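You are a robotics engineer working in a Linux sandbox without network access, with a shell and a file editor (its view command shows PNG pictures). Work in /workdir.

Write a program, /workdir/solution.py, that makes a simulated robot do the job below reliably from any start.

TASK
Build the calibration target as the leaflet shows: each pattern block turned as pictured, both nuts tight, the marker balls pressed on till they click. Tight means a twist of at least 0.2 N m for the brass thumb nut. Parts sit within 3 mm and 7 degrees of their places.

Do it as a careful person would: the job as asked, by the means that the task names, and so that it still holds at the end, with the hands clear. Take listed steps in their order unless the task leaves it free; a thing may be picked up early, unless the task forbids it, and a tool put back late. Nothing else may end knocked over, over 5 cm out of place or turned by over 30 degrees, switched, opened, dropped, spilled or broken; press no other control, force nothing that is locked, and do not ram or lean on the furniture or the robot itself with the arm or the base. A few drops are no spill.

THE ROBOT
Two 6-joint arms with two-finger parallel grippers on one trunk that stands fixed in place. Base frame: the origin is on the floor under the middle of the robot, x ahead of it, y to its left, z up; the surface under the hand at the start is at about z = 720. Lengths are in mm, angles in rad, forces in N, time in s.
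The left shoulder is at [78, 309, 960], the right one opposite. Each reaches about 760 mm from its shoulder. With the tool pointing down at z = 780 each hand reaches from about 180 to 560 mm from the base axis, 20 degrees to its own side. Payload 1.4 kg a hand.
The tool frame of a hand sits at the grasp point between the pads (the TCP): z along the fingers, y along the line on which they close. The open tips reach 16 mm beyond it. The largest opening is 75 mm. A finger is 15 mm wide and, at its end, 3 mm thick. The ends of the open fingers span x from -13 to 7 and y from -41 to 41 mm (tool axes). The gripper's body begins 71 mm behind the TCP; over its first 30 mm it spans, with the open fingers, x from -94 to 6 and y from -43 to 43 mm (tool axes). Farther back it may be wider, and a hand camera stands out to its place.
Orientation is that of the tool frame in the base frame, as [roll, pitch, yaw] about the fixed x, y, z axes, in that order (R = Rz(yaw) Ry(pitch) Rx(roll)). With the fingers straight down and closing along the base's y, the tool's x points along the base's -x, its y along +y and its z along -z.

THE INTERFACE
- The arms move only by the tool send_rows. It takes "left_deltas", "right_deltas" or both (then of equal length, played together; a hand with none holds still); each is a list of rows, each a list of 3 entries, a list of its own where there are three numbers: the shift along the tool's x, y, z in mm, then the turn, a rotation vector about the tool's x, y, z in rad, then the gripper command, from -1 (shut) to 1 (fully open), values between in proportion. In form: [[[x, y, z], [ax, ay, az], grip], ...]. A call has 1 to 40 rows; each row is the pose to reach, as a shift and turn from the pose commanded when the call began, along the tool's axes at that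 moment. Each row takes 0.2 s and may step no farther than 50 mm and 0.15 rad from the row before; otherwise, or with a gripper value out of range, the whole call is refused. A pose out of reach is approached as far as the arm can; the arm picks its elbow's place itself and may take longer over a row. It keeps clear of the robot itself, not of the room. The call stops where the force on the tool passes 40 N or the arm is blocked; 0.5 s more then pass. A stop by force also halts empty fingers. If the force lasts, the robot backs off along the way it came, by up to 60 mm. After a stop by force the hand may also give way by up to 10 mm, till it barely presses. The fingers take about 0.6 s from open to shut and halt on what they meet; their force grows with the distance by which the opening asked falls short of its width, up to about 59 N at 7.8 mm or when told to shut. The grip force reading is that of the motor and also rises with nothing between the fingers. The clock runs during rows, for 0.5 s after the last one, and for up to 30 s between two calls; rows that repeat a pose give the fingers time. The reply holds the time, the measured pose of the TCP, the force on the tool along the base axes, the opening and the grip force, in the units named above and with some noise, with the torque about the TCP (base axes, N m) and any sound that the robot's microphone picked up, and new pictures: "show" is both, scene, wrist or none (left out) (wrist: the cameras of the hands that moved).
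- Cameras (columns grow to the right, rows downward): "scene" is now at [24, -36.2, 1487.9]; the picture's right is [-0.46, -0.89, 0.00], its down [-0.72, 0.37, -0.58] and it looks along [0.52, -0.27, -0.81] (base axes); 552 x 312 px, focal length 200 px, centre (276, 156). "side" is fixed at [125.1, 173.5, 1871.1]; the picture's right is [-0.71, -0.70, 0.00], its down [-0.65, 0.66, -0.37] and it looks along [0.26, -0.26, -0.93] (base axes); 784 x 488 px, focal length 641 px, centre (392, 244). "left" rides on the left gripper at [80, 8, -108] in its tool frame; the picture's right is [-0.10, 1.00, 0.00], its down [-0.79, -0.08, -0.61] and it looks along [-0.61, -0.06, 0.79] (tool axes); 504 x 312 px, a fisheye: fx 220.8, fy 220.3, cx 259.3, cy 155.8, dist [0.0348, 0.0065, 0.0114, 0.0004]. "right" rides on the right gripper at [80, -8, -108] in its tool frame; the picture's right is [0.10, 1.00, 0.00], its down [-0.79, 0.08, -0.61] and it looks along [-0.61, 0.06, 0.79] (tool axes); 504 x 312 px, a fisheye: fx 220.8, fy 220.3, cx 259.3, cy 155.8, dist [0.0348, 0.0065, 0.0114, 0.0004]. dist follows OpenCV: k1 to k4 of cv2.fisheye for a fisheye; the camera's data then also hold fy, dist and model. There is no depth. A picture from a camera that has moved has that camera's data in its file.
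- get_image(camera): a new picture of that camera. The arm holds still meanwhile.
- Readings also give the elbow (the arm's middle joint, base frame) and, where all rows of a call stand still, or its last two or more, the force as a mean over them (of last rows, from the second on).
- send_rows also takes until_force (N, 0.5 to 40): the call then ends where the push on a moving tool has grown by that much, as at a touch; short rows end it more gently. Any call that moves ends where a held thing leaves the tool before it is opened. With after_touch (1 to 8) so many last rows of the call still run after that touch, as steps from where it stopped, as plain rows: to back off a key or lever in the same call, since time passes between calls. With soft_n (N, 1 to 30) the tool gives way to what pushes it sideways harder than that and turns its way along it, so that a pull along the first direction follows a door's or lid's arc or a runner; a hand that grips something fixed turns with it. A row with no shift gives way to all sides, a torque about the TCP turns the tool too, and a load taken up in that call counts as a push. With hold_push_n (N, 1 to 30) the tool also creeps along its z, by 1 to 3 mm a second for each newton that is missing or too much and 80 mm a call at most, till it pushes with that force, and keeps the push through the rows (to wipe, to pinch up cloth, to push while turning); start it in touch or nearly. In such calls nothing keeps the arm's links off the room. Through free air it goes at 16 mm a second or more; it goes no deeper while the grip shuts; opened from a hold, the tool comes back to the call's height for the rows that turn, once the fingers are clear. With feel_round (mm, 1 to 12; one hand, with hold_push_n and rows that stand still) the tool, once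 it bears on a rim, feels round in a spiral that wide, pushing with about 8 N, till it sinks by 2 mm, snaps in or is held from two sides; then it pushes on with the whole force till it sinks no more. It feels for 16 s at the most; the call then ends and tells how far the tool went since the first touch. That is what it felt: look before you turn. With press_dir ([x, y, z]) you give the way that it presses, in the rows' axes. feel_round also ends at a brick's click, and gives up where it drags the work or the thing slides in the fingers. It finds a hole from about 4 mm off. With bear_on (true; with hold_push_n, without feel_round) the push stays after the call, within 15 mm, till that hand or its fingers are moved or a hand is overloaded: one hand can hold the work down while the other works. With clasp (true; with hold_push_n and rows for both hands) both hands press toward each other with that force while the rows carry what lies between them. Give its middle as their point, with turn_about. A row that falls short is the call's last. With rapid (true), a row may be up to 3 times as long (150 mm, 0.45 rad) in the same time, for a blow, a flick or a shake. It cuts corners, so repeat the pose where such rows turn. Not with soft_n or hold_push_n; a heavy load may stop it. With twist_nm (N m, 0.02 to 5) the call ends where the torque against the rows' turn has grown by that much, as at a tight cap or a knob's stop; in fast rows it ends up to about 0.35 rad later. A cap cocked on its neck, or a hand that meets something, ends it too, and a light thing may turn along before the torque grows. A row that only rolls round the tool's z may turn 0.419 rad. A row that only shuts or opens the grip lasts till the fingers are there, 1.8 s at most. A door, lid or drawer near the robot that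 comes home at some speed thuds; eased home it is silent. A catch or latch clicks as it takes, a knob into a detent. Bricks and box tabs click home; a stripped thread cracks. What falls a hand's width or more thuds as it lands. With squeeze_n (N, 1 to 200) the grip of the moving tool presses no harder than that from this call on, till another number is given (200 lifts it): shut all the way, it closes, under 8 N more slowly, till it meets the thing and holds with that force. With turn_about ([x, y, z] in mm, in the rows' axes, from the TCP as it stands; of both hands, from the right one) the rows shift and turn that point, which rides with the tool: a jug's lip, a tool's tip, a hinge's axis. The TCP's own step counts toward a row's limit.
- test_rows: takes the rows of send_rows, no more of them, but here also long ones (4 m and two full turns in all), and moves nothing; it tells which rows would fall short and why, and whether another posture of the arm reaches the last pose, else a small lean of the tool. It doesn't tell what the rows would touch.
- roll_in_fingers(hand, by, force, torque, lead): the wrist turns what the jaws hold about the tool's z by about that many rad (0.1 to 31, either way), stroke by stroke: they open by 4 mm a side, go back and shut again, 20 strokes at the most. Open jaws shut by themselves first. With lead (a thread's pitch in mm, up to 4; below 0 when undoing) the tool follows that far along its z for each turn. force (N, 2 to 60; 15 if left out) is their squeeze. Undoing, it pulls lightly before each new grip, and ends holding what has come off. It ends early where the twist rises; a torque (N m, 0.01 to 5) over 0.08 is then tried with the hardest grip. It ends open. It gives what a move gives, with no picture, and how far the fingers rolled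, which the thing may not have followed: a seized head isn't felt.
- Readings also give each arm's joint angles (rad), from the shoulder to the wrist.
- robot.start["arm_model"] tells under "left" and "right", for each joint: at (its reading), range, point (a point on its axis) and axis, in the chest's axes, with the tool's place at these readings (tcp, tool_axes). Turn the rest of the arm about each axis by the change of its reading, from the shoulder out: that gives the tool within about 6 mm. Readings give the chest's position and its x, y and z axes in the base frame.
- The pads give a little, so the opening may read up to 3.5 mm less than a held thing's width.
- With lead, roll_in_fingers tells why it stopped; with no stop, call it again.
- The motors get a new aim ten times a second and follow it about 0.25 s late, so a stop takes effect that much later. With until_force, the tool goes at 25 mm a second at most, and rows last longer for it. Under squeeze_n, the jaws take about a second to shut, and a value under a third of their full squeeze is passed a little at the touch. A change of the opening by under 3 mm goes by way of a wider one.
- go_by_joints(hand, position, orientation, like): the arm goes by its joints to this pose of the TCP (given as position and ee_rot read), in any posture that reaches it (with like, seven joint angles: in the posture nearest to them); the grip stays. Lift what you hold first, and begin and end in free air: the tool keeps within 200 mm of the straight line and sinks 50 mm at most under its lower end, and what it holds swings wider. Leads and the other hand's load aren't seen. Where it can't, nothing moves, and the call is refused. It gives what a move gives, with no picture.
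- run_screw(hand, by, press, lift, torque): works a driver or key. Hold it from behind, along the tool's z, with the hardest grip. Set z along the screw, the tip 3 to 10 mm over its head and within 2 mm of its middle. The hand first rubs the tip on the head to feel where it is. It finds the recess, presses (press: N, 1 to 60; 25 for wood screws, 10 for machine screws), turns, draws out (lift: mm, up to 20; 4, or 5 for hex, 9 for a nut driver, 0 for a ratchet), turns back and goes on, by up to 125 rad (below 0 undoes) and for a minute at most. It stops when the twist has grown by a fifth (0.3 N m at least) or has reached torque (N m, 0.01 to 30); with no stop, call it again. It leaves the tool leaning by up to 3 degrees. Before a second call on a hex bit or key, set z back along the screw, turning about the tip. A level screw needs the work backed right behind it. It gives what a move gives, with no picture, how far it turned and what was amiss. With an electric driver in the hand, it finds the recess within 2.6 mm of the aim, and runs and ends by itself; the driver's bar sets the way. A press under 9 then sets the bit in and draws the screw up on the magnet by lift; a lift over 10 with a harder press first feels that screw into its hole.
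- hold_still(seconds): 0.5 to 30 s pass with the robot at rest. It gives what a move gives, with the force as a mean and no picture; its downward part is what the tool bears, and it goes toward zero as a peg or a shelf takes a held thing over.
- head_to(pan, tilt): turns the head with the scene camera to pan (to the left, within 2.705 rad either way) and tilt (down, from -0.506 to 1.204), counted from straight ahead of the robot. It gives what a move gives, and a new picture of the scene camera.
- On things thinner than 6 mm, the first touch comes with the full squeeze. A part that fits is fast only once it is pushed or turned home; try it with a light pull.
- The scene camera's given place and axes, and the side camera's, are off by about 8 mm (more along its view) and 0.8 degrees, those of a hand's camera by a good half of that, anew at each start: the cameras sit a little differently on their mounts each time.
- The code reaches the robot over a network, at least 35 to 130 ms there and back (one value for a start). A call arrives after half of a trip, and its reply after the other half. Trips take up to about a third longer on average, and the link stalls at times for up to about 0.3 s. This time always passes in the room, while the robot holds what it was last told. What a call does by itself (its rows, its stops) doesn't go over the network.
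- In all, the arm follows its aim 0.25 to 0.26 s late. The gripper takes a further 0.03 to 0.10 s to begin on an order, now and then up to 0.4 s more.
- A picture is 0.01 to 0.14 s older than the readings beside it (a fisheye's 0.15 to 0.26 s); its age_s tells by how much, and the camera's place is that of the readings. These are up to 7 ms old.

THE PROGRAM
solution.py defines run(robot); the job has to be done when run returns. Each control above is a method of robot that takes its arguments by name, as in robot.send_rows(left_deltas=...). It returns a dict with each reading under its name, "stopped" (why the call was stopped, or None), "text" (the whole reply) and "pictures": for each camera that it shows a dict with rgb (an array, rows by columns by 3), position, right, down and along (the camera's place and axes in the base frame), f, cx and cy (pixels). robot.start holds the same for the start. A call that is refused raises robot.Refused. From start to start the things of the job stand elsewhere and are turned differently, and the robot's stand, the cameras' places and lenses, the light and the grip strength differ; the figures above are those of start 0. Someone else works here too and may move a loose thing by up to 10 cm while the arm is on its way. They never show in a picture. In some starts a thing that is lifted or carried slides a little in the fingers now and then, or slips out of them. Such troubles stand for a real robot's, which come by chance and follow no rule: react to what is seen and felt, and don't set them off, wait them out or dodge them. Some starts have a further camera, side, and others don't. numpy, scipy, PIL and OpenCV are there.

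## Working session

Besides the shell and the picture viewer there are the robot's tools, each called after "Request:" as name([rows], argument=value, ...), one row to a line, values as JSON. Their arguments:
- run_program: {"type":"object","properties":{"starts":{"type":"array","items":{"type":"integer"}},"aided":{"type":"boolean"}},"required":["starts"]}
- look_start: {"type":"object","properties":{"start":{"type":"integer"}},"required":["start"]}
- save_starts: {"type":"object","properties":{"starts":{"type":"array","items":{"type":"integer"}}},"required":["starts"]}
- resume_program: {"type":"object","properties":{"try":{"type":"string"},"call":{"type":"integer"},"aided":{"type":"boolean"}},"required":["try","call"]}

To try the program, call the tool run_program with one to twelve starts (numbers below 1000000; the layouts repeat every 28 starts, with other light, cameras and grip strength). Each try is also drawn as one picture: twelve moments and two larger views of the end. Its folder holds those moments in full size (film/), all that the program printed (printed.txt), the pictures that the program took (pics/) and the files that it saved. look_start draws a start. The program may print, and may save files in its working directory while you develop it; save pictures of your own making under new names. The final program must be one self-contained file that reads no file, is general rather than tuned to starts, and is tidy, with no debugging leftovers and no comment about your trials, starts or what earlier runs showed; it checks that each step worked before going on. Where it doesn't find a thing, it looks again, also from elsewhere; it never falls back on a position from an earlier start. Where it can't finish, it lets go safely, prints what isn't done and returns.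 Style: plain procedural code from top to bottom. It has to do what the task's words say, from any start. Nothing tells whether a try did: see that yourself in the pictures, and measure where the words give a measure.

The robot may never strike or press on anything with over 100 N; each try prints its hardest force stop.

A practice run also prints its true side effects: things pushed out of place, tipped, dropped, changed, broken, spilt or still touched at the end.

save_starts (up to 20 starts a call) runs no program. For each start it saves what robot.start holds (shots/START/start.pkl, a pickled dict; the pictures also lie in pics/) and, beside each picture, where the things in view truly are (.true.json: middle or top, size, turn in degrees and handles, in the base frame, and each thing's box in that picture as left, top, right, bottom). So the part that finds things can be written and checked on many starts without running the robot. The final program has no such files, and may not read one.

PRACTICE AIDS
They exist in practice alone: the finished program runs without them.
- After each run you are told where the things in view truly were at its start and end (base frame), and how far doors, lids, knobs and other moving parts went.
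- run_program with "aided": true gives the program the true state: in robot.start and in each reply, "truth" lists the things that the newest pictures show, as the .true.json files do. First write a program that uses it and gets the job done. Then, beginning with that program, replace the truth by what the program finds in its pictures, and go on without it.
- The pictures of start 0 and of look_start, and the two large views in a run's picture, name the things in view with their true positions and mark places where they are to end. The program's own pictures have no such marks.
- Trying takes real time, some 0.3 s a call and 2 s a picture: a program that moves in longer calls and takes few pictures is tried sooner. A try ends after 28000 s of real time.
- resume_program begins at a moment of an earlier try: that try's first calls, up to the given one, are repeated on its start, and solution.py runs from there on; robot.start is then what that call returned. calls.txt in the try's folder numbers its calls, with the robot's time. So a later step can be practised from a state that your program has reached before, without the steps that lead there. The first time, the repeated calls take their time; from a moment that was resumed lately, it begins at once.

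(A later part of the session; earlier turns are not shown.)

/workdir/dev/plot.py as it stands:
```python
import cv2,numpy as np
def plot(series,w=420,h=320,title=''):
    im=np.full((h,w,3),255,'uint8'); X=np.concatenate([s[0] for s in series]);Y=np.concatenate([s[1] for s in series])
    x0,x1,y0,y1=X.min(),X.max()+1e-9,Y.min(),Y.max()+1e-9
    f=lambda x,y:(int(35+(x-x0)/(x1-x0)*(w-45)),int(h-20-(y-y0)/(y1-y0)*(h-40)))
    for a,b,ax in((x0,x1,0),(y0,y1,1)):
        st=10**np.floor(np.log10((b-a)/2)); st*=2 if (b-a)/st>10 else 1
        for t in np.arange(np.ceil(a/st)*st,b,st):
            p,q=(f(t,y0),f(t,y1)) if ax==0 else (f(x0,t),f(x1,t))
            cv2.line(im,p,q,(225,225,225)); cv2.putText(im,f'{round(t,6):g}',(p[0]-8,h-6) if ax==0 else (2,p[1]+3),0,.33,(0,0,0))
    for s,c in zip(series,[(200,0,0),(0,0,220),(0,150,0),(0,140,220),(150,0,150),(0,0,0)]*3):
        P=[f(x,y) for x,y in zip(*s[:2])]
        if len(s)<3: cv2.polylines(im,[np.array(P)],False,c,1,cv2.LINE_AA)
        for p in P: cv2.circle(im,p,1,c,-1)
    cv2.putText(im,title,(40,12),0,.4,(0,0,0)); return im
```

```bash
cd /workdir && cat src/j_do.py; cat dev/xb.py dev/xg.py mk.sh
```

```text
# ---------------------------------------------------------------- keeping track

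def look_round(arm, free=True):
    """A view, with the plate and rack placed as it shows them. Only a hand that touches nothing is calibrated on."""
    view = look(arm)
    view.lacks = []
    for thing in (job.rack, job.plate):
        if norm((place_of(thing) - arm.local)[:3, 3]) < 330:
            loosen(thing, 0.3, 0.002)
            if see_landmark(view, thing, free) is False and not see_landmark(view, thing, free, slack=12):
                view.lacks.append(thing.kind)
    return view


def rely_on(view, thing):
    """Makes sure that the plate or rack is where the view was expected to show it."""
    if thing.kind in view.lacks:
        job.astray.append(thing)
        raise Setback(f"the {thing.kind} doesn't show where it was")


def lose(thing):
    thing.last, thing.on, thing.local = place_of(thing), None, None


def see_waiting(view, thing):
    """Checks that a part is still where it was, and gives its pose as the view shows it."""
    T = place_of(thing)
    if thing.on is not None:
        fit = see_part(view, thing, T, SEATED)
        if not fit.good:
            rely_on(view, thing.on)
            lose(thing)
        must(fit.good, f"the {thing.kind} doesn't show where it was")
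        return fit.pose
    fit = see_part(view, thing, settled(T), STANDING)
    if thing.kind == "block" and fit.good:
        turned = [see_part(view, thing, fit.pose @ pose(rz(k * np.pi / 2)), SEATED) for k in (1, 2, 3)]
        fit = max([fit] + [other for other in turned if other.share > fit.share + 0.08], key=lambda f: f.share)
    if not fit.good:
        lose(thing)
        search([view], thing, square(T, 230))
        raise Setback(f"the {thing.colour} {thing.kind} has moved")
    put(thing, fit.pose)
    return fit.pose


def see_neighbours(view, T):
    """Notices when one of the loose parts round a place has been moved."""
    for thing in loose_parts():
        was = thing.local
        if norm((was - T)[:2, 3]) < 200:
            fit = see_part(view, thing, settled(was), STANDING)
            if fit.sought > 20 and fit.share < 0.3 and search([view], thing, square(was, 140)):
                must(norm((thing.local - was)[:2, 3]) < 20, f"the {thing.colour} {thing.kind} has moved")


def holds(arm, thing):
    return -4.5 < arm.gap - KINDS[thing.kind].width < 4


def see_load(arm, free=True):
    """Looks at the held part, which may have slid in the fingers."""
    thing = arm.load
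    must(holds(arm, thing), f"the {thing.kind} has slipped out")
    view = look_round(arm, free)
    prior, pads = arm.local @ thing.gripped, pose(rz(heading_of(arm.local)), apply(arm.local, Z * 10))
    fit = see_part(view, thing, prior, HELD, pads)
    if fit.share < 0.75:
        slid = see_part(view, thing, prior, SLID, pads)
        if slid.good and slid.share > fit.share + 0.15 and slid.count > fit.count + 8:
            fit, thing.gripped = slid, inv(arm.local) @ slid.pose
            dbg('SLID')
    put(thing, fit.pose if fit.good else prior, arm)
    return view


def sits(view, seat, thing):
    """Whether the view shows a part upright in a seat."""
    T = place_of(seat) @ shift(Z * KINDS[seat.kind].rest)
    fit = see_part(view, thing, T, RESTING)
    local = inv(T) @ fit.pose
    dbg('sits', '%.2f/%d' % (fit.share, fit.count), show(local))
    return fit.good and norm(local[:2, 3]) < 2 and local[2, 3] < 3 and lean_of(local) < 0.09


# ---------------------------------------------------------------- picking up and putting down

def home_in(arm, aim):
    """Corrects the open hand's place by eye; aim tells from a view where the tool should be.
    The shoulder sticks on small moves up, so a hand that is too low comes down anew."""
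    for tries_left in range(5, -1, -1):
        goal = aim(look_round(arm, False))
        miss = (goal - arm.local)[:3, 3]
        dbg('grip miss', miss)
        if norm(miss) < 1.8 or not tries_left:
            break
        if miss[2] > 1.4:
            glide(arm, shift(Z * 16) @ goal, 5, rest=1)
            glide(arm, shift(Z * 3) @ goal, 3)
        else:
            nudge(arm, miss - Z * max(miss[2], 0))
    must(norm(miss) < 4, "the hand doesn't get to its place")


def pick_up(thing, way):
    arm, grip = way.arm, way.grip
    tool = place_of(thing) @ grip
    over = max(top_of(thing) - tool[2, 3], 0) + 30
    arm.opening = KINDS[thing.kind].width + way.play
    travel(arm, shift(Z * (over + 35)) @ tool)
    view = look_round(arm)
    T = see_waiting(view, thing)
    see_neighbours(view, T)
    glide(arm, shift(Z * over) @ T @ grip, 5)
    glide(arm, shift(Z * 1.0) @ see_waiting(look_round(arm), thing) @ grip, 4)
    home_in(arm, lambda view: see_waiting(view, thing) @ grip)
    set_fingers(arm, 0, squeeze_n=200)
    must(holds(arm, thing), f"the grip missed the {thing.kind}")
    fit = see_part(look_round(arm, False), thing, place_of(thing), GRIPPED)
    put(thing, fit.pose if fit.good else arm.local @ inv(grip), arm)
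    arm.load, thing.gripped = thing, thing.local
    dbg('gripped', arm.gap, show(thing.local @ grip))
    glide(arm, shift(Z * 20) @ arm.local, 3, rest=0)


def top_of(thing):
    return apply(place_of(thing), corners_of(thing.shapes))[:, 2].max()


def let_go(arm):
    """Opens the fingers a little and lifts them off the part."""
    thing, T = arm.load, place_of(arm.load)
    ease(arm)
    set_fingers(arm, KINDS[thing.kind].width + 8)
    put(thing, T, job.plate if gap_to(swept(*[settled(place_of(job.plate))] * 2), thing) < 0 else None)
    arm.load = None
    glide(arm, shift(Z * (top_of(thing) + 35 - arm.local[2, 3])) @ arm.local, 5)


def set_down(arm, T):
    thing = arm.load
    travel(arm, shift(Z * 40) @ T @ inv(thing.local))
    see_neighbours(see_load(arm), T)
    glide(arm, shift(-Z * 3) @ T @ inv(thing.local), 3)
    let_go(arm)
    see_waiting(look_round(arm), thing)


def see_miss(arm, seat, free):
    """How the held part stands to a seat: the level way and the turn that it lacks, and its height."""
    see_load(arm, free)
    goal, T, lever = place_of(seat) @ arm.load.spin, place_of(arm.load), KINDS[seat.kind].lever
    local = inv(goal) @ T
    turn = -yaw_of(local) if abs(yaw_of(local)) * lever > 0.6 else 0.0
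    dbg('  at', show(inv(place_of(seat)) @ T @ inv(arm.load.spin)), np.round(job.reply[arm.name + '_wrist_force']), job.sounds)
    return Record(way=-goal[:3, :2] @ local[:2, 3], turn=turn, height=local[2, 3] + lever * abs(local[2, 1]),
                  size=norm(local[:2, 3]) + lever * abs(turn))


def enter(arm, seat):
    """Lines the held part up just over its seat and lowers it. Where it lands on the rim, it is slid and stirred."""
    pushes = 0
    for n in range(12):
        miss = see_miss(arm, seat, not pushes)
        above = miss.height - KINDS[seat.kind].rim
        if above < -3 or "snap" in job.sounds:
            return True
        if pushes == 4:
            break
        if pushes or above < 1 or (above < 4.5 and miss.size < 0.6 + 0.12 * n):
            down = 1.5 if pushes else max(above, 0) + 5
            pushes += 1
        else:
            down = 0.8 * max(above - 2.5, 0)
        nudge(arm, miss.way - Z * down, miss.turn, stir=2.0 * pushes - 1 if pushes > 2 else 0)
    return False


def press_home(arm, seat):
    """Pushes a part that has entered its seat down: a ball till it clicks, others till they can only drop home."""
    kind = KINDS[seat.kind]
    height = (inv(place_of(seat)) @ place_of(arm.load))[2, 3]
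    for _ in range(4):
        if "snap" in job.sounds if seat.kind == "ball" else height < kind.rest + 1.5:
            return True
        nudge(arm, -Z * (max(height - kind.rest, 0) + 3))
        height = see_miss(arm, seat, False).height
    return "snap" in job.sounds if seat.kind == "ball" else height < (kind.rim + kind.rest) / 2


def insert(arm, seat):
    """Puts the held part into a seat; tells whether it went in."""
    thing, rim = arm.load, KINDS[seat.kind].rim

    def over_rim(up):
        return shift(Z * (rim + up)) @ place_of(seat) @ thing.spin @ inv(thing.local)

    travel(arm, over_rim(32))
    for _ in range(5):
        rely_on(see_load(arm), job.plate)
        job.sounds = ""
        glide(arm, over_rim(8), 4)
        if enter(arm, seat) and press_home(arm, seat):
            return True
        dbg('RETRY', seat.kind)
        glide(arm, shift(Z * (over_rim(22) - arm.local)[2, 3]) @ arm.local, 5)
    return False


def put_aside(arm):
    """Sets the held part down on a free spot, as it lies in the fingers now."""
    thing, around, options = arm.load, surroundings(arm.load), []
    kind = KINDS[thing.kind]
    for spot, k in product(islice(free_spots(thing, [arm.name]), 60), range(kind.alike)):
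        T = spot.local @ pose(rz(2 * np.pi * k / kind.alike))
        options.append((effort(arm, T @ inv(thing.local), thing, T, around, [16])[0], T))
    cost, T = min(options, key=lambda option: option[0], default=(np.inf, None))
    must(cost < np.inf, f"no place to put the {thing.kind} down")
    set_down(arm, T)


def take(thing, move):
    """Begins a planned move."""
    tool = place_of(thing) @ move.pick.grip; dbg('MOVE', thing.kind, thing.colour, move.pick.arm.name, round(move.cost, 2), 'tilt', round(np.degrees(np.arctan2(-tool[2, 0], -tool[2, 2]))), show(place_of(thing))[[0, 1, 5]], '->', show(place_of(move.goal))[[0, 1, 2]], 'clock', job.reply['clock'], 'cpu', round(time.process_time()))
    thing.goal, thing.spin = move.goal, move.drop.grip @ inv(move.pick.grip)
    pick_up(thing, move.pick)


def deliver(arm):
    """Takes the held part to where it was bound, or puts it aside if it doesn't go there."""
    thing, goal = arm.load, arm.load.goal
    if goal is None:
        put_aside(arm)
    elif goal.on is None:
        thing.goal = None
        set_down(arm, goal.local @ thing.spin)
    elif insert(arm, goal):
        let_go(arm)
        in_place = "pop" not in job.sounds if thing.kind == "ball" else sits(look_round(arm), goal, thing)
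        if not in_place:
            lose(thing)
            raise Setback(f"the {thing.kind} doesn't sit right")
        put(thing, place_of(goal), job.plate)
        goal.filled = goal.part is thing
    else:
        thing.goal = None
        raise Setback(f"the {thing.kind} doesn't go in")


def back_off(arm):
    """Frees a hand after a setback and lifts it, with what it still holds."""
    if arm.load and not holds(arm, arm.load):
        lose(arm.load)
        arm.load = None
    if not arm.load and arm.opening == 0:
        set_fingers(arm, arm.gap + 10)
    if not arm.parked:
        follow(arm, climb(arm, arm.local, 0, np.clip(900 - arm.local[2, 3], 5, 60)))


def persist(step, *arguments):
    """Repeats a step until it says that it is done."""
    setbacks = 0
    for _ in range(30):
        try:
            while job.astray:
                regain(job.astray[-1])
                job.astray.pop()
            for arm in job.arms.values():
                if arm.load:
                    deliver(arm)
            if step(*arguments):
                return
        except Setback as why:
            print("setback:", why)
            dbg('SETBACK', why)
            for arm in job.arms.values():
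                back_off(arm)
            setbacks += 1
            if setbacks == PATIENCE:
                break
    raise Setback("too many setbacks")


PATIENCE = 8


# ---------------------------------------------------------------- the leaflet's steps

def pulled(arm, T, force):
    """The pose to command so that the soft arm, at T, pulls with a force."""
    q = joints_for(arm, T)
    return forward(arm.name, q + slopes(lambda x: true_pose(arm.name, x, job.errors)[:3, 3], q).T @ force / JOINT_STIFFNESS)


def pull_plate(now, goal):
    """Slides the plate toward the goal by the rib between two pockets."""
    way, around, options = (goal - now)[:3, 3], surroundings(job.plate), []
    dbg('PULL', show(now), show(goal))
    for arm, y, tilt in product(job.arms.values(), (-23, 23), (0.3, 0.45, 0.6, 0.72)):
        grip = tool_pose([-62, y, DECK + 1.5], 0, tilt) @ shift([-6, 0, -17])
        lever = abs(np.cross([-62, y, 0], way)[2]) / norm(way)
        cost = sum(strain(arm, T @ grip) + crowding(around, T @ grip, 32) for T in (now, goal))
        options.append((cost + 8 * (tilt - 0.55) ** 2 + lever / 100, arm, grip))
    cost, arm, grip = min(options, key=lambda option: option[0])
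    must(cost < np.inf, "no way to grip the plate")
    arm.opening = 32.0
    travel(arm, shift(Z * 55) @ now @ grip)
    for up in (22, 1):
        view = look_round(arm)
        rely_on(view, job.plate)
        see_neighbours(view, goal)
        glide(arm, shift(Z * up) @ place_of(job.plate) @ grip, 4)
    home_in(arm, lambda view: place_of(job.plate) @ grip)
    set_fingers(arm, 0, squeeze_n=200)
    dbg('rib', arm.gap, show(inv(place_of(job.plate) @ grip) @ arm.local))
    must(9 < arm.gap < 15, "the grip missed the plate's rib")
    start, n = arm.local, int(norm(way) / 5) + 1
    shares = [0] * 4 + [k / n for k in range(n)] + [1] * 8
    pulls = [3, 6, 9, 12] + [12] * (n + 4) + [9, 6, 3, 0]
    send(arm, [pulled(arm, shift(way * share) @ start, way / norm(way) * pull) for share, pull in zip(shares, pulls)])
    note_landmark(job.plate, arm.local @ inv(start) @ now, 8, 0.06)
    ease(arm)
    set_fingers(arm, 32)
    glide(arm, shift(Z * 80) @ arm.local)
    rely_on(look_round(arm), job.plate)


def place_plate(goal):
    """Brings the plate within easy reach, having cleared its way."""
    now = settled(place_of(job.plate))
    if norm((goal - now)[:3, 3]) < 22:
        return True
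    for seat in job.seats:
        thing = seat.part
        if thing.local is None:
            find_again(seat)
        if any(thing is other for other in in_the_way(now, goal)):
            around = surroundings(thing)
            there = grips(thing, goal @ seat.local, surroundings(*job.things), [8])
            move = plan_detour(thing, grips(thing, place_of(thing), around), there, around, [swept(now, goal, 14)])
            if move.cost < np.inf:
                take(thing, move)
                return False
    pull_plate(now, goal)
    return False


def seat_part(seat):
    if not seat.filled and seat.part.local is None:
        find_again(seat)
    if not seat.filled:
        move = plan_move(seat.part, seat)
        must(move.cost < np.inf, f"no way to grip the {seat.kind}")
        take(seat.part, move)
    return seat.filled


def twist_on(arm):
    return job.reply[arm.name + "_torque"][2]


def turn_hand(arm, seat, headings, heights, pace):
    n = int(max(abs(headings[1] - headings[0]) / pace, abs(heights[1] - heights[0]) / 2.5)) + 2
    return [joints_for(arm, nut_grip(seat, *step)) for step in np.linspace(*zip(headings, heights), n)]


def tighten(seat):
    """Runs a nut down with a light grip, stroke by stroke, and tries after each whether a hard grip meets resistance."""
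    arm, first, last = widest_stroke(seat)
    must(first - last > 1.0, "no room to turn the nut")
    arm.opening, heading, idle, twists = 42.0, first, [], [0]
    travel(arm, nut_grip(seat, first, 45))
    rely_on(look_round(arm), job.plate)
    glide(arm, nut_grip(seat, first, 18), 4)
    for _ in range(int(70 / (first - last - 0.4))):
        view = look_round(arm)
        rely_on(view, job.plate)
        fit = see_part(view, seat.part, place_of(seat) @ shift(Z * 2), RESTING)
        height = (inv(place_of(seat)) @ fit.pose)[2, 3]
        dbg('nut height', round(height, 1))
        if max(twists) > 0.33 and height < 1:
            glide(arm, shift(Z * 35) @ arm.local, 5)
            return True
        back = turn_hand(arm, seat, (heading, first), (18, 18), 0.135) + turn_hand(arm, seat, (first, first), (18, 7), 1)
        must(follow(arm, back), "the hand was stopped")
        set_fingers(arm, 0, squeeze_n=22)
        must(holds(arm, seat.part), "the grip missed the nut")
        heading = last + 0.5
        must(follow(arm, turn_hand(arm, seat, (first, heading), (5, 5), 0.12)), "the hand was stopped")
        idle.append(twist_on(arm))
        set_fingers(arm, 0, squeeze_n=200)
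        twists = []
        for turn in (0.15, 0.07, 0.07, 0.07, 0.07, 0.07):
            follow(arm, turn_hand(arm, seat, (heading, heading - turn), (5, 5), 0.05))
            heading -= turn
            twists.append(twist_on(arm) - min(np.median(idle), 0.1))
            if not 0.12 < twists[-1] < 0.42:
                break
        dbg('stroke', idle[-1], np.round(twists, 2).tolist(), arm.gap, show(inv(nut_grip(seat, heading, 5)) @ arm.local))
        ease(arm)
        set_fingers(arm, 42)
    return False


def build():
    """Goes through the leaflet."""
    find_kit()
    job.seats = leaflet_steps()
    persist(place_plate, work_place(job.seats))
    for seat in job.seats:
        persist(seat_part, seat)
        if seat.kind == "nut":
            persist(tighten, seat)
        seat.done = True


def run(robot):
    set_up(robot)
    try:
        build()
    except (Setback, robot.Refused) as why:
        print("stopped:", why)
        print("not done:", ", ".join(f"{seat.colour} {seat.kind}" for seat in job.seats if not seat.done) or "everything")
    for arm in job.arms.values():
        try:
            if arm.load:
                put_aside(arm)
        except (Setback, robot.Refused) as why:
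            print("while letting go:", why)
        park(arm)
# ---- experiment harness (not part of the final program)
import pickle, time, os, sys
np.set_printoptions(precision=1, suppress=True, linewidth=200)
cv2.setNumThreads(1)
class Logged:
    def __init__(s, robot):
        s.robot = robot; s.start = robot.start; s.Refused = robot.Refused; s.file = open('log.pkl', 'wb'); s.n = -1
        s.keep('start', {}, robot.start)
    def keep(s, name, kw, r):
        s.n += 1
        lean = {**r, 'pictures': {c: {k: v for k, v in p.items() if k != 'rgb'} for c, p in (r.get('pictures') or {}).items()}}
        pickle.dump(dict(name=name, tag='', kw=kw, r=lean, state=snapshot() if s.n else None), s.file); s.file.flush()
    def __getattr__(s, name):
        def f(**kw):
            r = getattr(s.robot, name)(**kw)
            s.keep(name, kw, r)
            if r.get('truth'): job.truth = r['truth']
            extra = [l for l in r['text'].split('\n') if l and not l.startswith(('clock', 'left_', 'right_', 'chest', 'head pan', 'right joints allow', 'left joints allow', 'stops so far'))]
            if extra and name != 'get_image': dbg('!!', ' | '.join(extra)[:300])
            return r
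        return f
def snapshot():
    who = lambda on: None if on is None else getattr(on, 'name', None) or [t is on for t in job.things].index(True)
    return dict(errors=job.errors, doubt=job.doubt, mounts={h: a.mount for h, a in job.arms.items()}, span=getattr(job, 'kit_span', None),
                things=[(t.kind, t.colour, who(t.on), t.local, {k: v for k, v in vars(t).items() if k in ('gripped', 'spin')}) for t in job.things])
def dbg(*a):
    with open('dbg.txt', 'a') as f: print('#%d' % (job.robot.n + getattr(job, 'ncalls', 0)), *a, file=f)
def show(T):
    v = untwist(T); return np.r_[v[:3], np.degrees(v[3:])].round(1)
_run = run
def run(robot):
    try: _run(Logged(robot))
    except SystemExit: print('gave up')
    dbg('END', job.reply['clock'], 'cpu', round(time.process_time()), show(place_of(job.plate)))

# dev: go on with the next step after a failed one
class GiveUp(Exception): pass
_persist, _find_again = persist, find_again
def find_again(seat):
    try: _find_again(seat)
    except Setback as why:
        if 'to be found' in str(why): raise GiveUp(why)
        raise
def persist(step, *a):
    if step is tighten and not a[0].filled: return
    if step is seat_part and a[0].kind == 'ball' and not any(s.kind == 'post' and s.filled and norm((s.local - a[0].local)[:2, 3]) < 1 for s in job.seats): return
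    try: _persist(step, *a)
    except (Setback, GiveUp) as why:
        dbg('!! GAVE UP', why); print('GAVE UP', why)
        for arm in job.arms.values():
            if arm.load: put_aside(arm)
#!/bin/bash
cat /workdir/src/[a-z]_*.py /workdir/dev/xb.py "$@" > /workdir/solution.py
```

```bash
cd /workdir; ls dev; cat dev/ed.py dev/s.sh dev/d.sh
```

```text
ba.py
baf.py
d.sh
dry.py
e1.py
ed.py
exp_base.py
fails.py
kin.py
kin0.py
lay.py
lib.py
m0.py
mo.py
ov.py
plot.py
s.sh
st.py
t.py
t2.py
t3.py
t4.py
vis.py
vw.py
x1.py
x10.py
x11.py
x12.py
x13.py
x14.py
x15.py
x2.py
x3.py
x4.py
x5.py
x6.py
x7.py
x8.py
x9.py
xb.py
xb_old.py
xg.py
xs.py
"""tiny helper: rep(file, old, new)"""
import glob
def rep(f, old, new):
    f = glob.glob(f'/workdir/src/{f}_*.py')[0] if len(f) == 1 else '/workdir/' + f
    s = open(f).read()
    assert s.count(old) == 1, (f, s.count(old), old[:60])
    open(f, 'w').write(s.replace(old, new))
def fn(f, name, new):
    """replace a whole top-level function"""
    import re
    f = glob.glob(f'/workdir/src/{f}_*.py')[0]
    s = open(f).read()
    m = re.search(r'^def %s\(.*?(?=\n\n\n|\n*\Z)' % name, s, re.S | re.M)
    assert m, name
    rest = s[m.end():] if new.strip() else s[m.end():].lstrip('\n')
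    open(f, 'w').write(s[:m.start()] + new.strip('\n') + rest)
#!/bin/bash
# s.sh RUN_START : one line per move, with setbacks
/workdir/dev/d.sh $1 ${2:-0} ${3:-99999} | awk '/MOVE/{printf "\n%s %s %s %s t%s", $1,$3,$4,substr($5,1,1),$8} /gripped/{printf " g%s,%s,%s", $4,$5,$6} /RETRY/{printf " R"} /SLID/{printf " SLID%s",$1} /RELAX/{printf " RELAX%s",$1} /!!/{printf " %s",substr($0,1,110)} /SETBACK/{$2="";printf " <%s>", substr($0,1,34)} /PULL/{printf " PULL"} /END/{printf "\n%s",$0} END{print ""}'
#!/bin/bash
# d.sh RUN_START from to [all]
f=$(python3 -c "import sys;sys.path.insert(0,'/workdir/dev');import glob;a='$1'.split('_');print(glob.glob(f'/workdir/runs/{int(a[0]):03d}_*start{a[1]}')[0])")/dbg.txt
awk -v a=$2 -v b=$3 '{n=substr($1,2)+0; if(n>=a&&n<=b)print}' $f | { if [ -z "$4" ]; then grep -v '^#[0-9]*     '; else cat; fi; } | sed 's/  */ /g; s/\[ /[/g' | cut -c1-190
```

```bash
cd /workdir && cat dev/lib.py dev/st.py dev/dry.py dev/ov.py; ls; ls runs | tail -30
```

```text
import glob,sys,pickle
for f in sorted(glob.glob('/workdir/src/*.py')): exec(open(f).read())
sys.path.insert(0,'/workdir/dev')
from vw import load,mont,pics,folder
from plot import plot
np.set_printoptions(precision=2,suppress=True,linewidth=200)
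def reading(r,h): return pose(Rotation.from_euler('xyz', r[h + '_ee_rot']).as_matrix(), r[h + '_position'])
def track(runs,h):
    L=load(runs[0])
    for r in runs[1:]: L=L+load(r)[1:]
    C=reading(L[0]['r'],h); out=[]
    for e in L[1:]:
        rows=e['kw'].get(h+'_deltas')
        if rows:
            Q=[backward(h,C@twist(r[0]+r[1])) for r in rows]; C=C@twist(rows[-1][0]+rows[-1][1])
            out.append((e['tag'],np.array(Q),backward(h,reading(e['r'],h)),e['r']))
    return out
def restore(name):
    vars(job).update(pickle.load(open(f'/workdir/tmp/ck_{name}.pkl', 'rb')))
def views_of(run):
    L=load(run)
    for i,e in enumerate(L):
        if 'left_position' in e['r']: take_readings(e['r'])
        if e['name']=='get_image' and e['kw']['camera'] in SIDE:
            arm=job.arms[e['kw']['camera']]; v=make_view(e['r']['pictures'][arm.name]); v.arm,v.joints,v.gap=arm,arm.joints,arm.gap; locate(v); v.i=i; v.tag=e['tag']
            yield v
def upright(v,T,w=16,z0=-4,z1=44,k=6):
    """picture mapped on the vertical plane through T's origin that faces the camera"""
    eye=(inv(T)@v.pose)[:3,3]; u=np.cross(Z,eye); u/=norm(u)
    a,b=np.meshgrid(np.arange(-w,w,1/k)+.5/k,np.arange(z1,z0,-1/k)-.5/k)
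    im=sample(v.image,project(v,apply(inv(v.pose)@T,a[...,None]*u+b[...,None]*Z)))
    im=np.clip(im[:,:,::-1]*1.3,0,255).astype('uint8').copy()
    for z in range(0,z1,5): y=int((z1-z)*k); cv2.line(im,(0,y),(int(w*k*(.7 if z%10==0 else .5)),y),(0,0,255))
    for z in range(0,z1,2): im[int((z1-z)*k),w*k]=(0,0,255)
    cv2.putText(im,f'{v.i} d{norm(eye):.0f} e{np.degrees(np.arcsin(eye[2]/norm(eye))):.0f} a{np.degrees(np.arctan2(eye[1],eye[0])):.0f}',(2,12),0,.4,(0,255,255)); return im

def show(T):
    v = untwist(T); return np.r_[v[:3], np.degrees(v[3:])].round(1)
def overlay(view, things=None, sc=2):
    im = cv2.resize(np.clip(view.image[:, :, ::-1] * 1.3, 0, 255).astype('uint8'), None, fx=sc, fy=sc, interpolation=cv2.INTER_CUBIC)
    for t in (job.things if things is None else things):
        e = visible_edges(view, place_of(t), t.shapes, bodies_but(t))
        for u, v in (project(view, apply(inv(view.pose) @ place_of(t), e.P)) + .5) * sc - .5:
            cv2.circle(im, (int(round(u)), int(round(v))), 0, (0, 0, 255), -1)
    return im
import time
cv2.setNumThreads(1)
lay=pickle.load(open('/workdir/tmp/layouts.pkl','rb'))
def dbg(*a): pass
def marks(view, T, shapes, others=(), sc=5, w=55):
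    """crop round a body with good (green) and bad (red) edge points"""
    e = visible_edges(view, T, shapes, list(others)); uv = project(view, apply(inv(view.pose) @ T, e.P))
    c = project(view, apply(inv(view.pose) @ T, [corners_of(shapes).mean(0)]))[0].astype(int)
    big = cv2.copyMakeBorder(view.image, 300, 300, 300, 300, 0)
    im = cv2.resize(np.clip(big[c[1]-w+300:c[1]+w+300, c[0]-w+300:c[0]+w+300, ::-1] * 1.3, 0, 255).astype('uint8'), None, fx=sc, fy=sc, interpolation=cv2.INTER_CUBIC)
    if len(uv):
        off, trust = find_edges(view, uv, e, 2)
        for (u, v), o, t in zip((uv - c + w + .5) * sc - .5, off, trust):
            cv2.circle(im, (int(round(u)), int(round(v))), 1, (255, 0, 0) if t <= .3 else (0, 255, 0) if abs(o) < .8 else (0, 0, 255), -1)
    return im
def state(run, n, L={}):
    """the job as it stood just before picture n; returns that view"""
    if run not in L: L[run] = load(run)
    e = L[run][n]; s = e['state']
    set_up(Record(start=L[run][0]['r'])); job.errors, job.doubt = s['errors'], s['doubt']
    for h in SIDE: job.arms[h].mount = s['mounts'][h]
    take_readings([x['r'] for x in L[run][:n + 1] if 'left_position' in x['r']][-1])
    for k, c, *_ in s['things']: new_thing(k, c)
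    for t, (_, _, on, local, more) in zip(job.things, s['things']):
        t.on, t.local = job.arms[on] if on in SIDE else None if on is None else job.things[on], local; vars(t).update(more)
        if on in SIDE: t.on.load = t
    if job.things: job.plate, job.rack = job.things[:2]
    job.kit_span = s['span']
    arm = job.arms[e['kw']['camera']]; v = make_view(e['r']['pictures'][arm.name]); v.arm, v.joints, v.gap = arm, arm.joints, arm.gap
    return locate(v)
def the(kind, colour=None): return [t for t in job.things if t.kind == kind and colour in (None, t.colour)]
def cmds(run, h):
    """per send_rows call of a hand: index, commanded postures, reading after, reply"""
    L = load(run); C = reading(L[0]['r'], h); out = []
    for i, e in enumerate(L):
        rows = e['kw'].get(h + '_deltas')
        if rows:
            Q = [backward(h, C @ twist(r[0] + r[1])) for r in rows]; C = C @ twist(rows[-1][0] + rows[-1][1])
            out.append((i, np.array(Q), backward(h, reading(e['r'], h)), e['r']))
            if e['r']['stopped']: C = reading(e['r'], h)
        if e['name'] == 'go_by_joints' and e['kw']['hand'] == h: C = pose(Rotation.from_euler('xyz', e['kw']['orientation']).as_matrix(), e['kw']['position'])
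    return out
def tau_of(r, h):
    q = backward(h, reading(r, h)); T = forward(h, q)
    J = slopes(lambda x: np.r_[forward(h, x)[:3, 3], T[:3, :3] @ untwist(inv(T) @ forward(h, x))[3:]], q)
    return J.T @ np.r_[r.get(h + '_mean force', r[h + '_wrist_force']), 1e3 * np.array(r[h + '_torque'])]
def I(x): return ' '.join('%d' % v for v in np.round(x))
def top(title='', k=.62):
    h = relief(bodies_but(), 1)[50:750, 200:1330]; im = cv2.applyColorMap(np.clip((h - TABLE) * 5, 0, 255).astype('uint8'), cv2.COLORMAP_VIRIDIS)[::-1, ::-1].copy()
    for t in job.things:
        if t.local is not None and t.kind in ('block', 'nut', 'level', 'bar'):
            p = place_of(t); cv2.putText(im, t.colour[:2], (int(580 - p[1, 3]) - 12, int(850 - p[0, 3]) + 5), 0, .7, (0, 0, 255), 2)
    for s in (1, -1):
        for r in (500, 680): cv2.circle(im, (580 - 300 * s, 790), r, (200, 200, 200), 1)
    im = cv2.resize(im, None, fx=k, fy=k, interpolation=cv2.INTER_AREA); cv2.putText(im, str(title), (5, 20), 0, .7, (255, 255, 255), 2); return im
"""statistics of picks and insertions: st.py RUN [starts]"""
import sys,glob,re,numpy as np
from collections import defaultdict,Counter
np.set_printoptions(precision=1,suppress=True)
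vec=lambda l:[float(x) for x in re.search(r'\[(.*?)\]',l)[1].split()]
first=defaultdict(list); tries=defaultdict(list); ats=defaultdict(list); bad=[]
for d in sorted(glob.glob(f'runs/{int(sys.argv[1]):03d}_*')):
    s=d.split('start')[1]
    if sys.argv[2:] and s not in sys.argv[2:]: continue
    for blk in re.split(r'\n(?=#\d+ (?:MOVE|PULL))',open(d+'/dbg.txt').read())[1:]:
        L=blk.split('\n'); k=L[0].split()[2] if 'MOVE' in L[0] else 'pull'
        m=[vec(l) for l in L if 'grip miss [' in l]; a=[l for l in L if '   at [' in l]
        if m: first[k].append(m[0]); tries[k].append(len(m))
        if a: ats[k].append(len(a))
        if len(a)>10 or 'SLID' in blk: bad.append(f"{s}{L[0].split()[0]}:{k}{len(a)}"+'S'*blk.count('SLID'))
for k in first: print(k,'first',np.median(first[k],0),np.std(first[k],0),'looks',sorted(Counter(tries[k]).items()),'\n   insert',*[f'{a}x{b}' for a,b in sorted(Counter(ats[k]).items())])
print(*bad)
E=defaultdict(list); G=defaultdict(list)
for d in sorted(glob.glob(f'runs/{int(sys.argv[1]):03d}_*')):
    if sys.argv[2:] and d.split('start')[1] not in sys.argv[2:]: continue
    for blk in re.split(r'\n(?=#\d+ (?:MOVE|PULL))',open(d+'/dbg.txt').read())[1:]:
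        L=blk.split('\n'); a=[vec(l) for l in L if '   at [' in l]
        if a and 'SETBACK' not in blk: E[L[0].split()[2]].append(a[-1][:3])
for k in E: print(k,'in seat',np.median(E[k],0),np.std(E[k],0),np.abs(E[k]).max(0))
exec(open('dev/lib.py').read())
def world(s):
    set_up(Record(start=pickle.load(open(f'shots/{s}/start.pkl','rb')))); P,K,tr=lay[s]
    job.plate=new_thing('plate','plate'); note_landmark(job.plate,P,0,0); job.rack=new_thing('rack','wood'); note_landmark(job.rack,K,0,0)
    job.keep_off.append((P,LEAFLET))
    for k,c in enumerate(["black", "blue", "blue", "red", "red"]):
        put(new_thing('post',c),K@shift([RACK_ROW,(k-2)*RACK_PITCH,RACK_TOP]),job.rack); put(new_thing('ball','pearl'),K@shift([-RACK_ROW,(k-2)*RACK_PITCH,RACK_TOP]),job.rack)
    for t in tr:
        c = t['name'].split()[0]; T = on_table(*t['centre'][:2], np.radians(t['yaw'] + 90))
        k=('block',c) if 'block' in t['name'] else {'striped':('bar','white'),'round':('level','lime'),'brass':('nut','brass')}.get(c)
        if k: put(new_thing(*k),T)
    ys=np.concatenate([apply(place_of(t),t.footprint)[:,1] for t in job.things]); job.kit_span=ys.min(),ys.max()
def tl(T): return round(np.degrees(np.arccos(-T[2,2])))
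def tl(T): return round(np.degrees(np.arctan2(-T[2,0],-T[2,2])))
if __name__=='__main__':
  for s in [int(a) for a in sys.argv[1:]]:
    t0=time.time(); world(s); seats=job.seats=leaflet_steps(); W=work_place(seats); now=place_of(job.plate); way=swept(now,W)
    out=[f'{s}: {lay[s][0][0,3]:.0f},{lay[s][0][1,3]:.0f}->{W[0,3]:.0f},{W[1,3]:.0f}']
    for seat in seats:
        t=seat.part
        if any(t is o for o in in_the_way(now,W)):
            ar=surroundings(t); m=plan_detour(t,grips(t,place_of(t),ar),grips(t,W@seat.local,surroundings(*job.things),[8]),ar,[swept(now,W,14)])
            out.append(f'{t.kind[:2]}{m.cost:.0f}')
            if m.cost<np.inf: put(t,m.goal.local)
    put(job.plate,W); out.append('|')
    for seat in seats:
        t=seat.part
        for k in range(4):
            m=plan_move(t,seat)
            if m.cost==np.inf: out.append('FAIL'+t.kind); break
            tilt=tl(place_of(t)@m.pick.grip)
            if m.goal is not seat or m.cost>1.5 or not 0<=tilt<40: out.append(f'{t.kind[:2]}{tilt}'+('' if m.goal is seat else '>')+(f'({m.cost:.1f})' if m.cost>1.5 else ''))
            if m.goal is seat: break
            put(t,place_of(m.goal),m.goal.on)
        put(t,place_of(seat),job.plate); seat.filled=True
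        if t.kind=='nut':
            a,f,l=widest_stroke(seat)
            if f-l<2.5: out.append(f'[{f-l:.1f}]')
    print(*out,round(time.time()-t0),flush=True)
"""ov.py scale cols RUN_START:n ... -> tmp/v.png (views with the believed edges)"""
exec(open('dev/lib.py').read())
ims=[]
for a in sys.argv[3:]:
    run,n=a.split(':'); v=state(run,int(n))
    for t in (job.rack,job.plate): see_landmark(v,t,False)
    im=overlay(v,[t for t in job.things if t.local is not None],float(sys.argv[1])); cv2.putText(im,a,(4,14),0,.5,(0,255,255)); ims.append(im[:int(len(im)*.78)])
cv2.imwrite('tmp/v.png',mont(ims,int(sys.argv[2])))
dev
mk.sh
pics
runs
shots
solution.py
src
start0
tmp
023_start21
023_start23
023_start6
023_start7
023_start9
024_start10
024_start24
025_start0
025_start1
025_start10
025_start2
025_start24
025_start26
026_start1
026_start10
026_start26
027_start12
027_start15
027_start16
027_start18
027_start20
027_start22
027_start25
027_start27
027_start3
027_start4
027_start5
027_start8
028_start1
028_start10
```

```bash
cd /workdir && grep -h -E "RELAX|!!" runs/027_*/dbg.txt | cut -c1-260 | head -40; grep -h -v "^setback" runs/027_*/printed.txt | sort | uniq -c | head; cat dev/x15.py
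```

```text
#120 !! right hand out of reach, approached as far as the arm can: row 25 (row 25: the arm would meet the robot's body; short by 7.0 mm and 0.0 rad)
#121 RELAX [-6.9 -3.5  1.2  0.6 -1.3  0.5]
#898 !! heard: snap
#930 !! heard: snap
#963 !! heard: snap
#992 !! heard: snap
#1032 !! heard: snap
#112 !! right hand out of reach, approached as far as the arm can: row 40 (row 40: the arm would meet the robot's body; short by 5.0 mm and 0.0 rad)
#113 RELAX [-4.3 -2.3  1.7  0.6 -0.9  0.5]
#918 !! heard: snap
#954 !! heard: snap
#1031 !! heard: snap
#1068 !! heard: snap
#1108 !! heard: snap
#62 !! right hand out of reach, approached as far as the arm can: row 27 (row 27: the arm would meet the robot's body; short by 5.0 mm and 0.0 rad)
#63 RELAX [-4.  -2.3  0.8  0.6 -0.8  0.6]
#76 !! left hand out of reach, approached as far as the arm can: row 9 (row 9: the arm would meet the robot's body; short by 5.0 mm and 0.0 rad)
#77 RELAX [-5.6  0.7  1.  -0.2 -1.1 -0.5]
#886 !! heard: snap
#918 !! heard: snap
#942 !! heard: snap
#968 !! heard: snap
#998 !! heard: snap
#103 !! right hand out of reach, approached as far as the arm can: row 36 (row 36: the arm would meet the robot's body; short by 6.0 mm and 0.0 rad) | stopped in row 37 (right hand): the arm was blocked; the commanded pose is now the measured one
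#119 !! right hand out of reach, approached as far as the arm can: row 8 (row 8: the arm would meet the robot's body; short by 5.0 mm and 0.0 rad) | stopped in row 9 (right hand): the arm was blocked; the commanded pose is now the measured one
#135 !! right hand out of reach, approached as far as the arm can: row 7 (row 7: the arm would meet the robot's body; short by 8.0 mm and 0.0 rad) | stopped in row 8 (right hand): the arm was blocked; the commanded pose is now the measured one
#151 !! right hand out of reach, approached as far as the arm can: row 4 (row 4: the arm would meet the robot's body; short by 5.0 mm and 0.017 rad)
#152 RELAX [-7.   2.4  1.3 -0.3 -1.5  0.7]
#164 !! right hand out of reach, approached as far as the arm can: row 6 (row 6: the arm would meet the robot's body; short by 5.0 mm and 0.0 rad) | stopped in row 7 (right hand): the arm was blocked; the commanded pose is now the measured one
#180 !! right hand out of reach, approached as far as the arm can: row 4 (row 4: the arm would meet the robot's body; short by 3.0 mm and 0.017 rad) | stopped in row 5 (right hand): the arm was blocked; the commanded pose is now the measured one
#196 !! right hand out of reach, approached as far as the arm can: row 4 (row 4: the arm would meet the robot's body; short by 3.0 mm and 0.017 rad)
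#197 RELAX [-7.   1.8  1.4 -0.3 -1.5  0.8]
#209 !! right hand out of reach, approached as far as the arm can: row 6 (row 6: the arm would meet the robot's body; short by 5.0 mm and 0.0 rad) | stopped in row 7 (right hand): the arm was blocked; the commanded pose is now the measured one
#225 !! right hand out of reach, approached as far as the arm can: row 4 (row 4: the arm would meet the robot's body; short by 5.0 mm and 0.017 rad) | stopped in row 5 (right hand): the arm was blocked; the commanded pose is now the measured one
#241 !! right hand out of reach, approached as far as the arm can: row 4 (row 4: the arm would meet the robot's body; short by 4.0 mm and 0.017 rad) | stopped in row 5 (right hand): the arm was blocked; the commanded pose is now the measured one
#254 !! stopped in row 2 (right hand): the force on the tool passed its limit at 42 N (the readings are from after the stop); the commanded pose is now the measured one
#271 !! right hand out of reach, approached as far as the arm can: row 6 (row 6: the arm would meet the robot's body; short by 5.0 mm and 0.0 rad)
#272 RELAX [-6.8  1.3  1.1 -0.  -1.3  0.6]
#288 !! right hand out of reach, approached as far as the arm can: row 6 (row 6: the arm would meet the robot's body; short by 4.0 mm and 0.0 rad) | stopped in row 7 (right hand): the arm was blocked; the commanded pose is now the measured one
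#304 !! right hand out of reach, approached as far as the arm can: row 4 (row 4: the arm would meet the robot's body; short by 4.0 mm and 0.017 rad) | stopped in row 5 (right hand): the arm was blocked; the commanded pose is now the measured one
      1 GAVE UP the black post isn't to be found
      1 GAVE UP the brass nut isn't to be found
      1 GAVE UP the orange block isn't to be found
      2 GAVE UP the pearl ball isn't to be found
      2 GAVE UP the white bar isn't to be found
      1 GAVE UP the white block isn't to be found
      2 GAVE UP the yellow block isn't to be found
      7 GAVE UP too many setbacks

def run(robot):
    set_up(Logged(robot)); rng = np.random.default_rng(int(robot.start['left_position'][0] * 10)); out = []
    arm = job.arms['right']; tip = [0, 0, 28]
    for trial in range(8):
        r, t = rng.uniform(320, 430), rng.choice([.15, .3, .45, .7]); r += 250 * t
        T = lookout(arm, r, 815, rng.uniform(-.1, .1), rng.uniform(-.7, .7), t)
        travel(arm, shift(Z * 60) @ T)
        for mode in rng.permutation(4):
            k, pace = [(0, 3.5), (1, 3.5), (1, 2), (-1, 3.5)][mode]
            T2 = shift([*rng.normal(0, 1.5, 2), 0]) @ T
            glide(arm, shift(Z * 32) @ T, 10, rest=0); row = []; bias = np.zeros(3)
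            for n in range(3):
                come_down(arm, shift(bias) @ T2, k, pace)
                e = apply(arm.local, tip) - apply(T2, tip); bias -= e * (0.9, 0.6, 0)[n]
                row.append(rz(-arm.joints[0]) @ e)
            for d in (4, 7):
                nudge(arm, -Z * (4 if d == 4 else 3)); row.append(rz(-arm.joints[0]) @ (apply(arm.local, tip) - apply(T2, tip) - e + Z * d))
            out.append((mode, arm.joints[2], row))
    pickle.dump(out, open('out.pkl', 'wb'))
```

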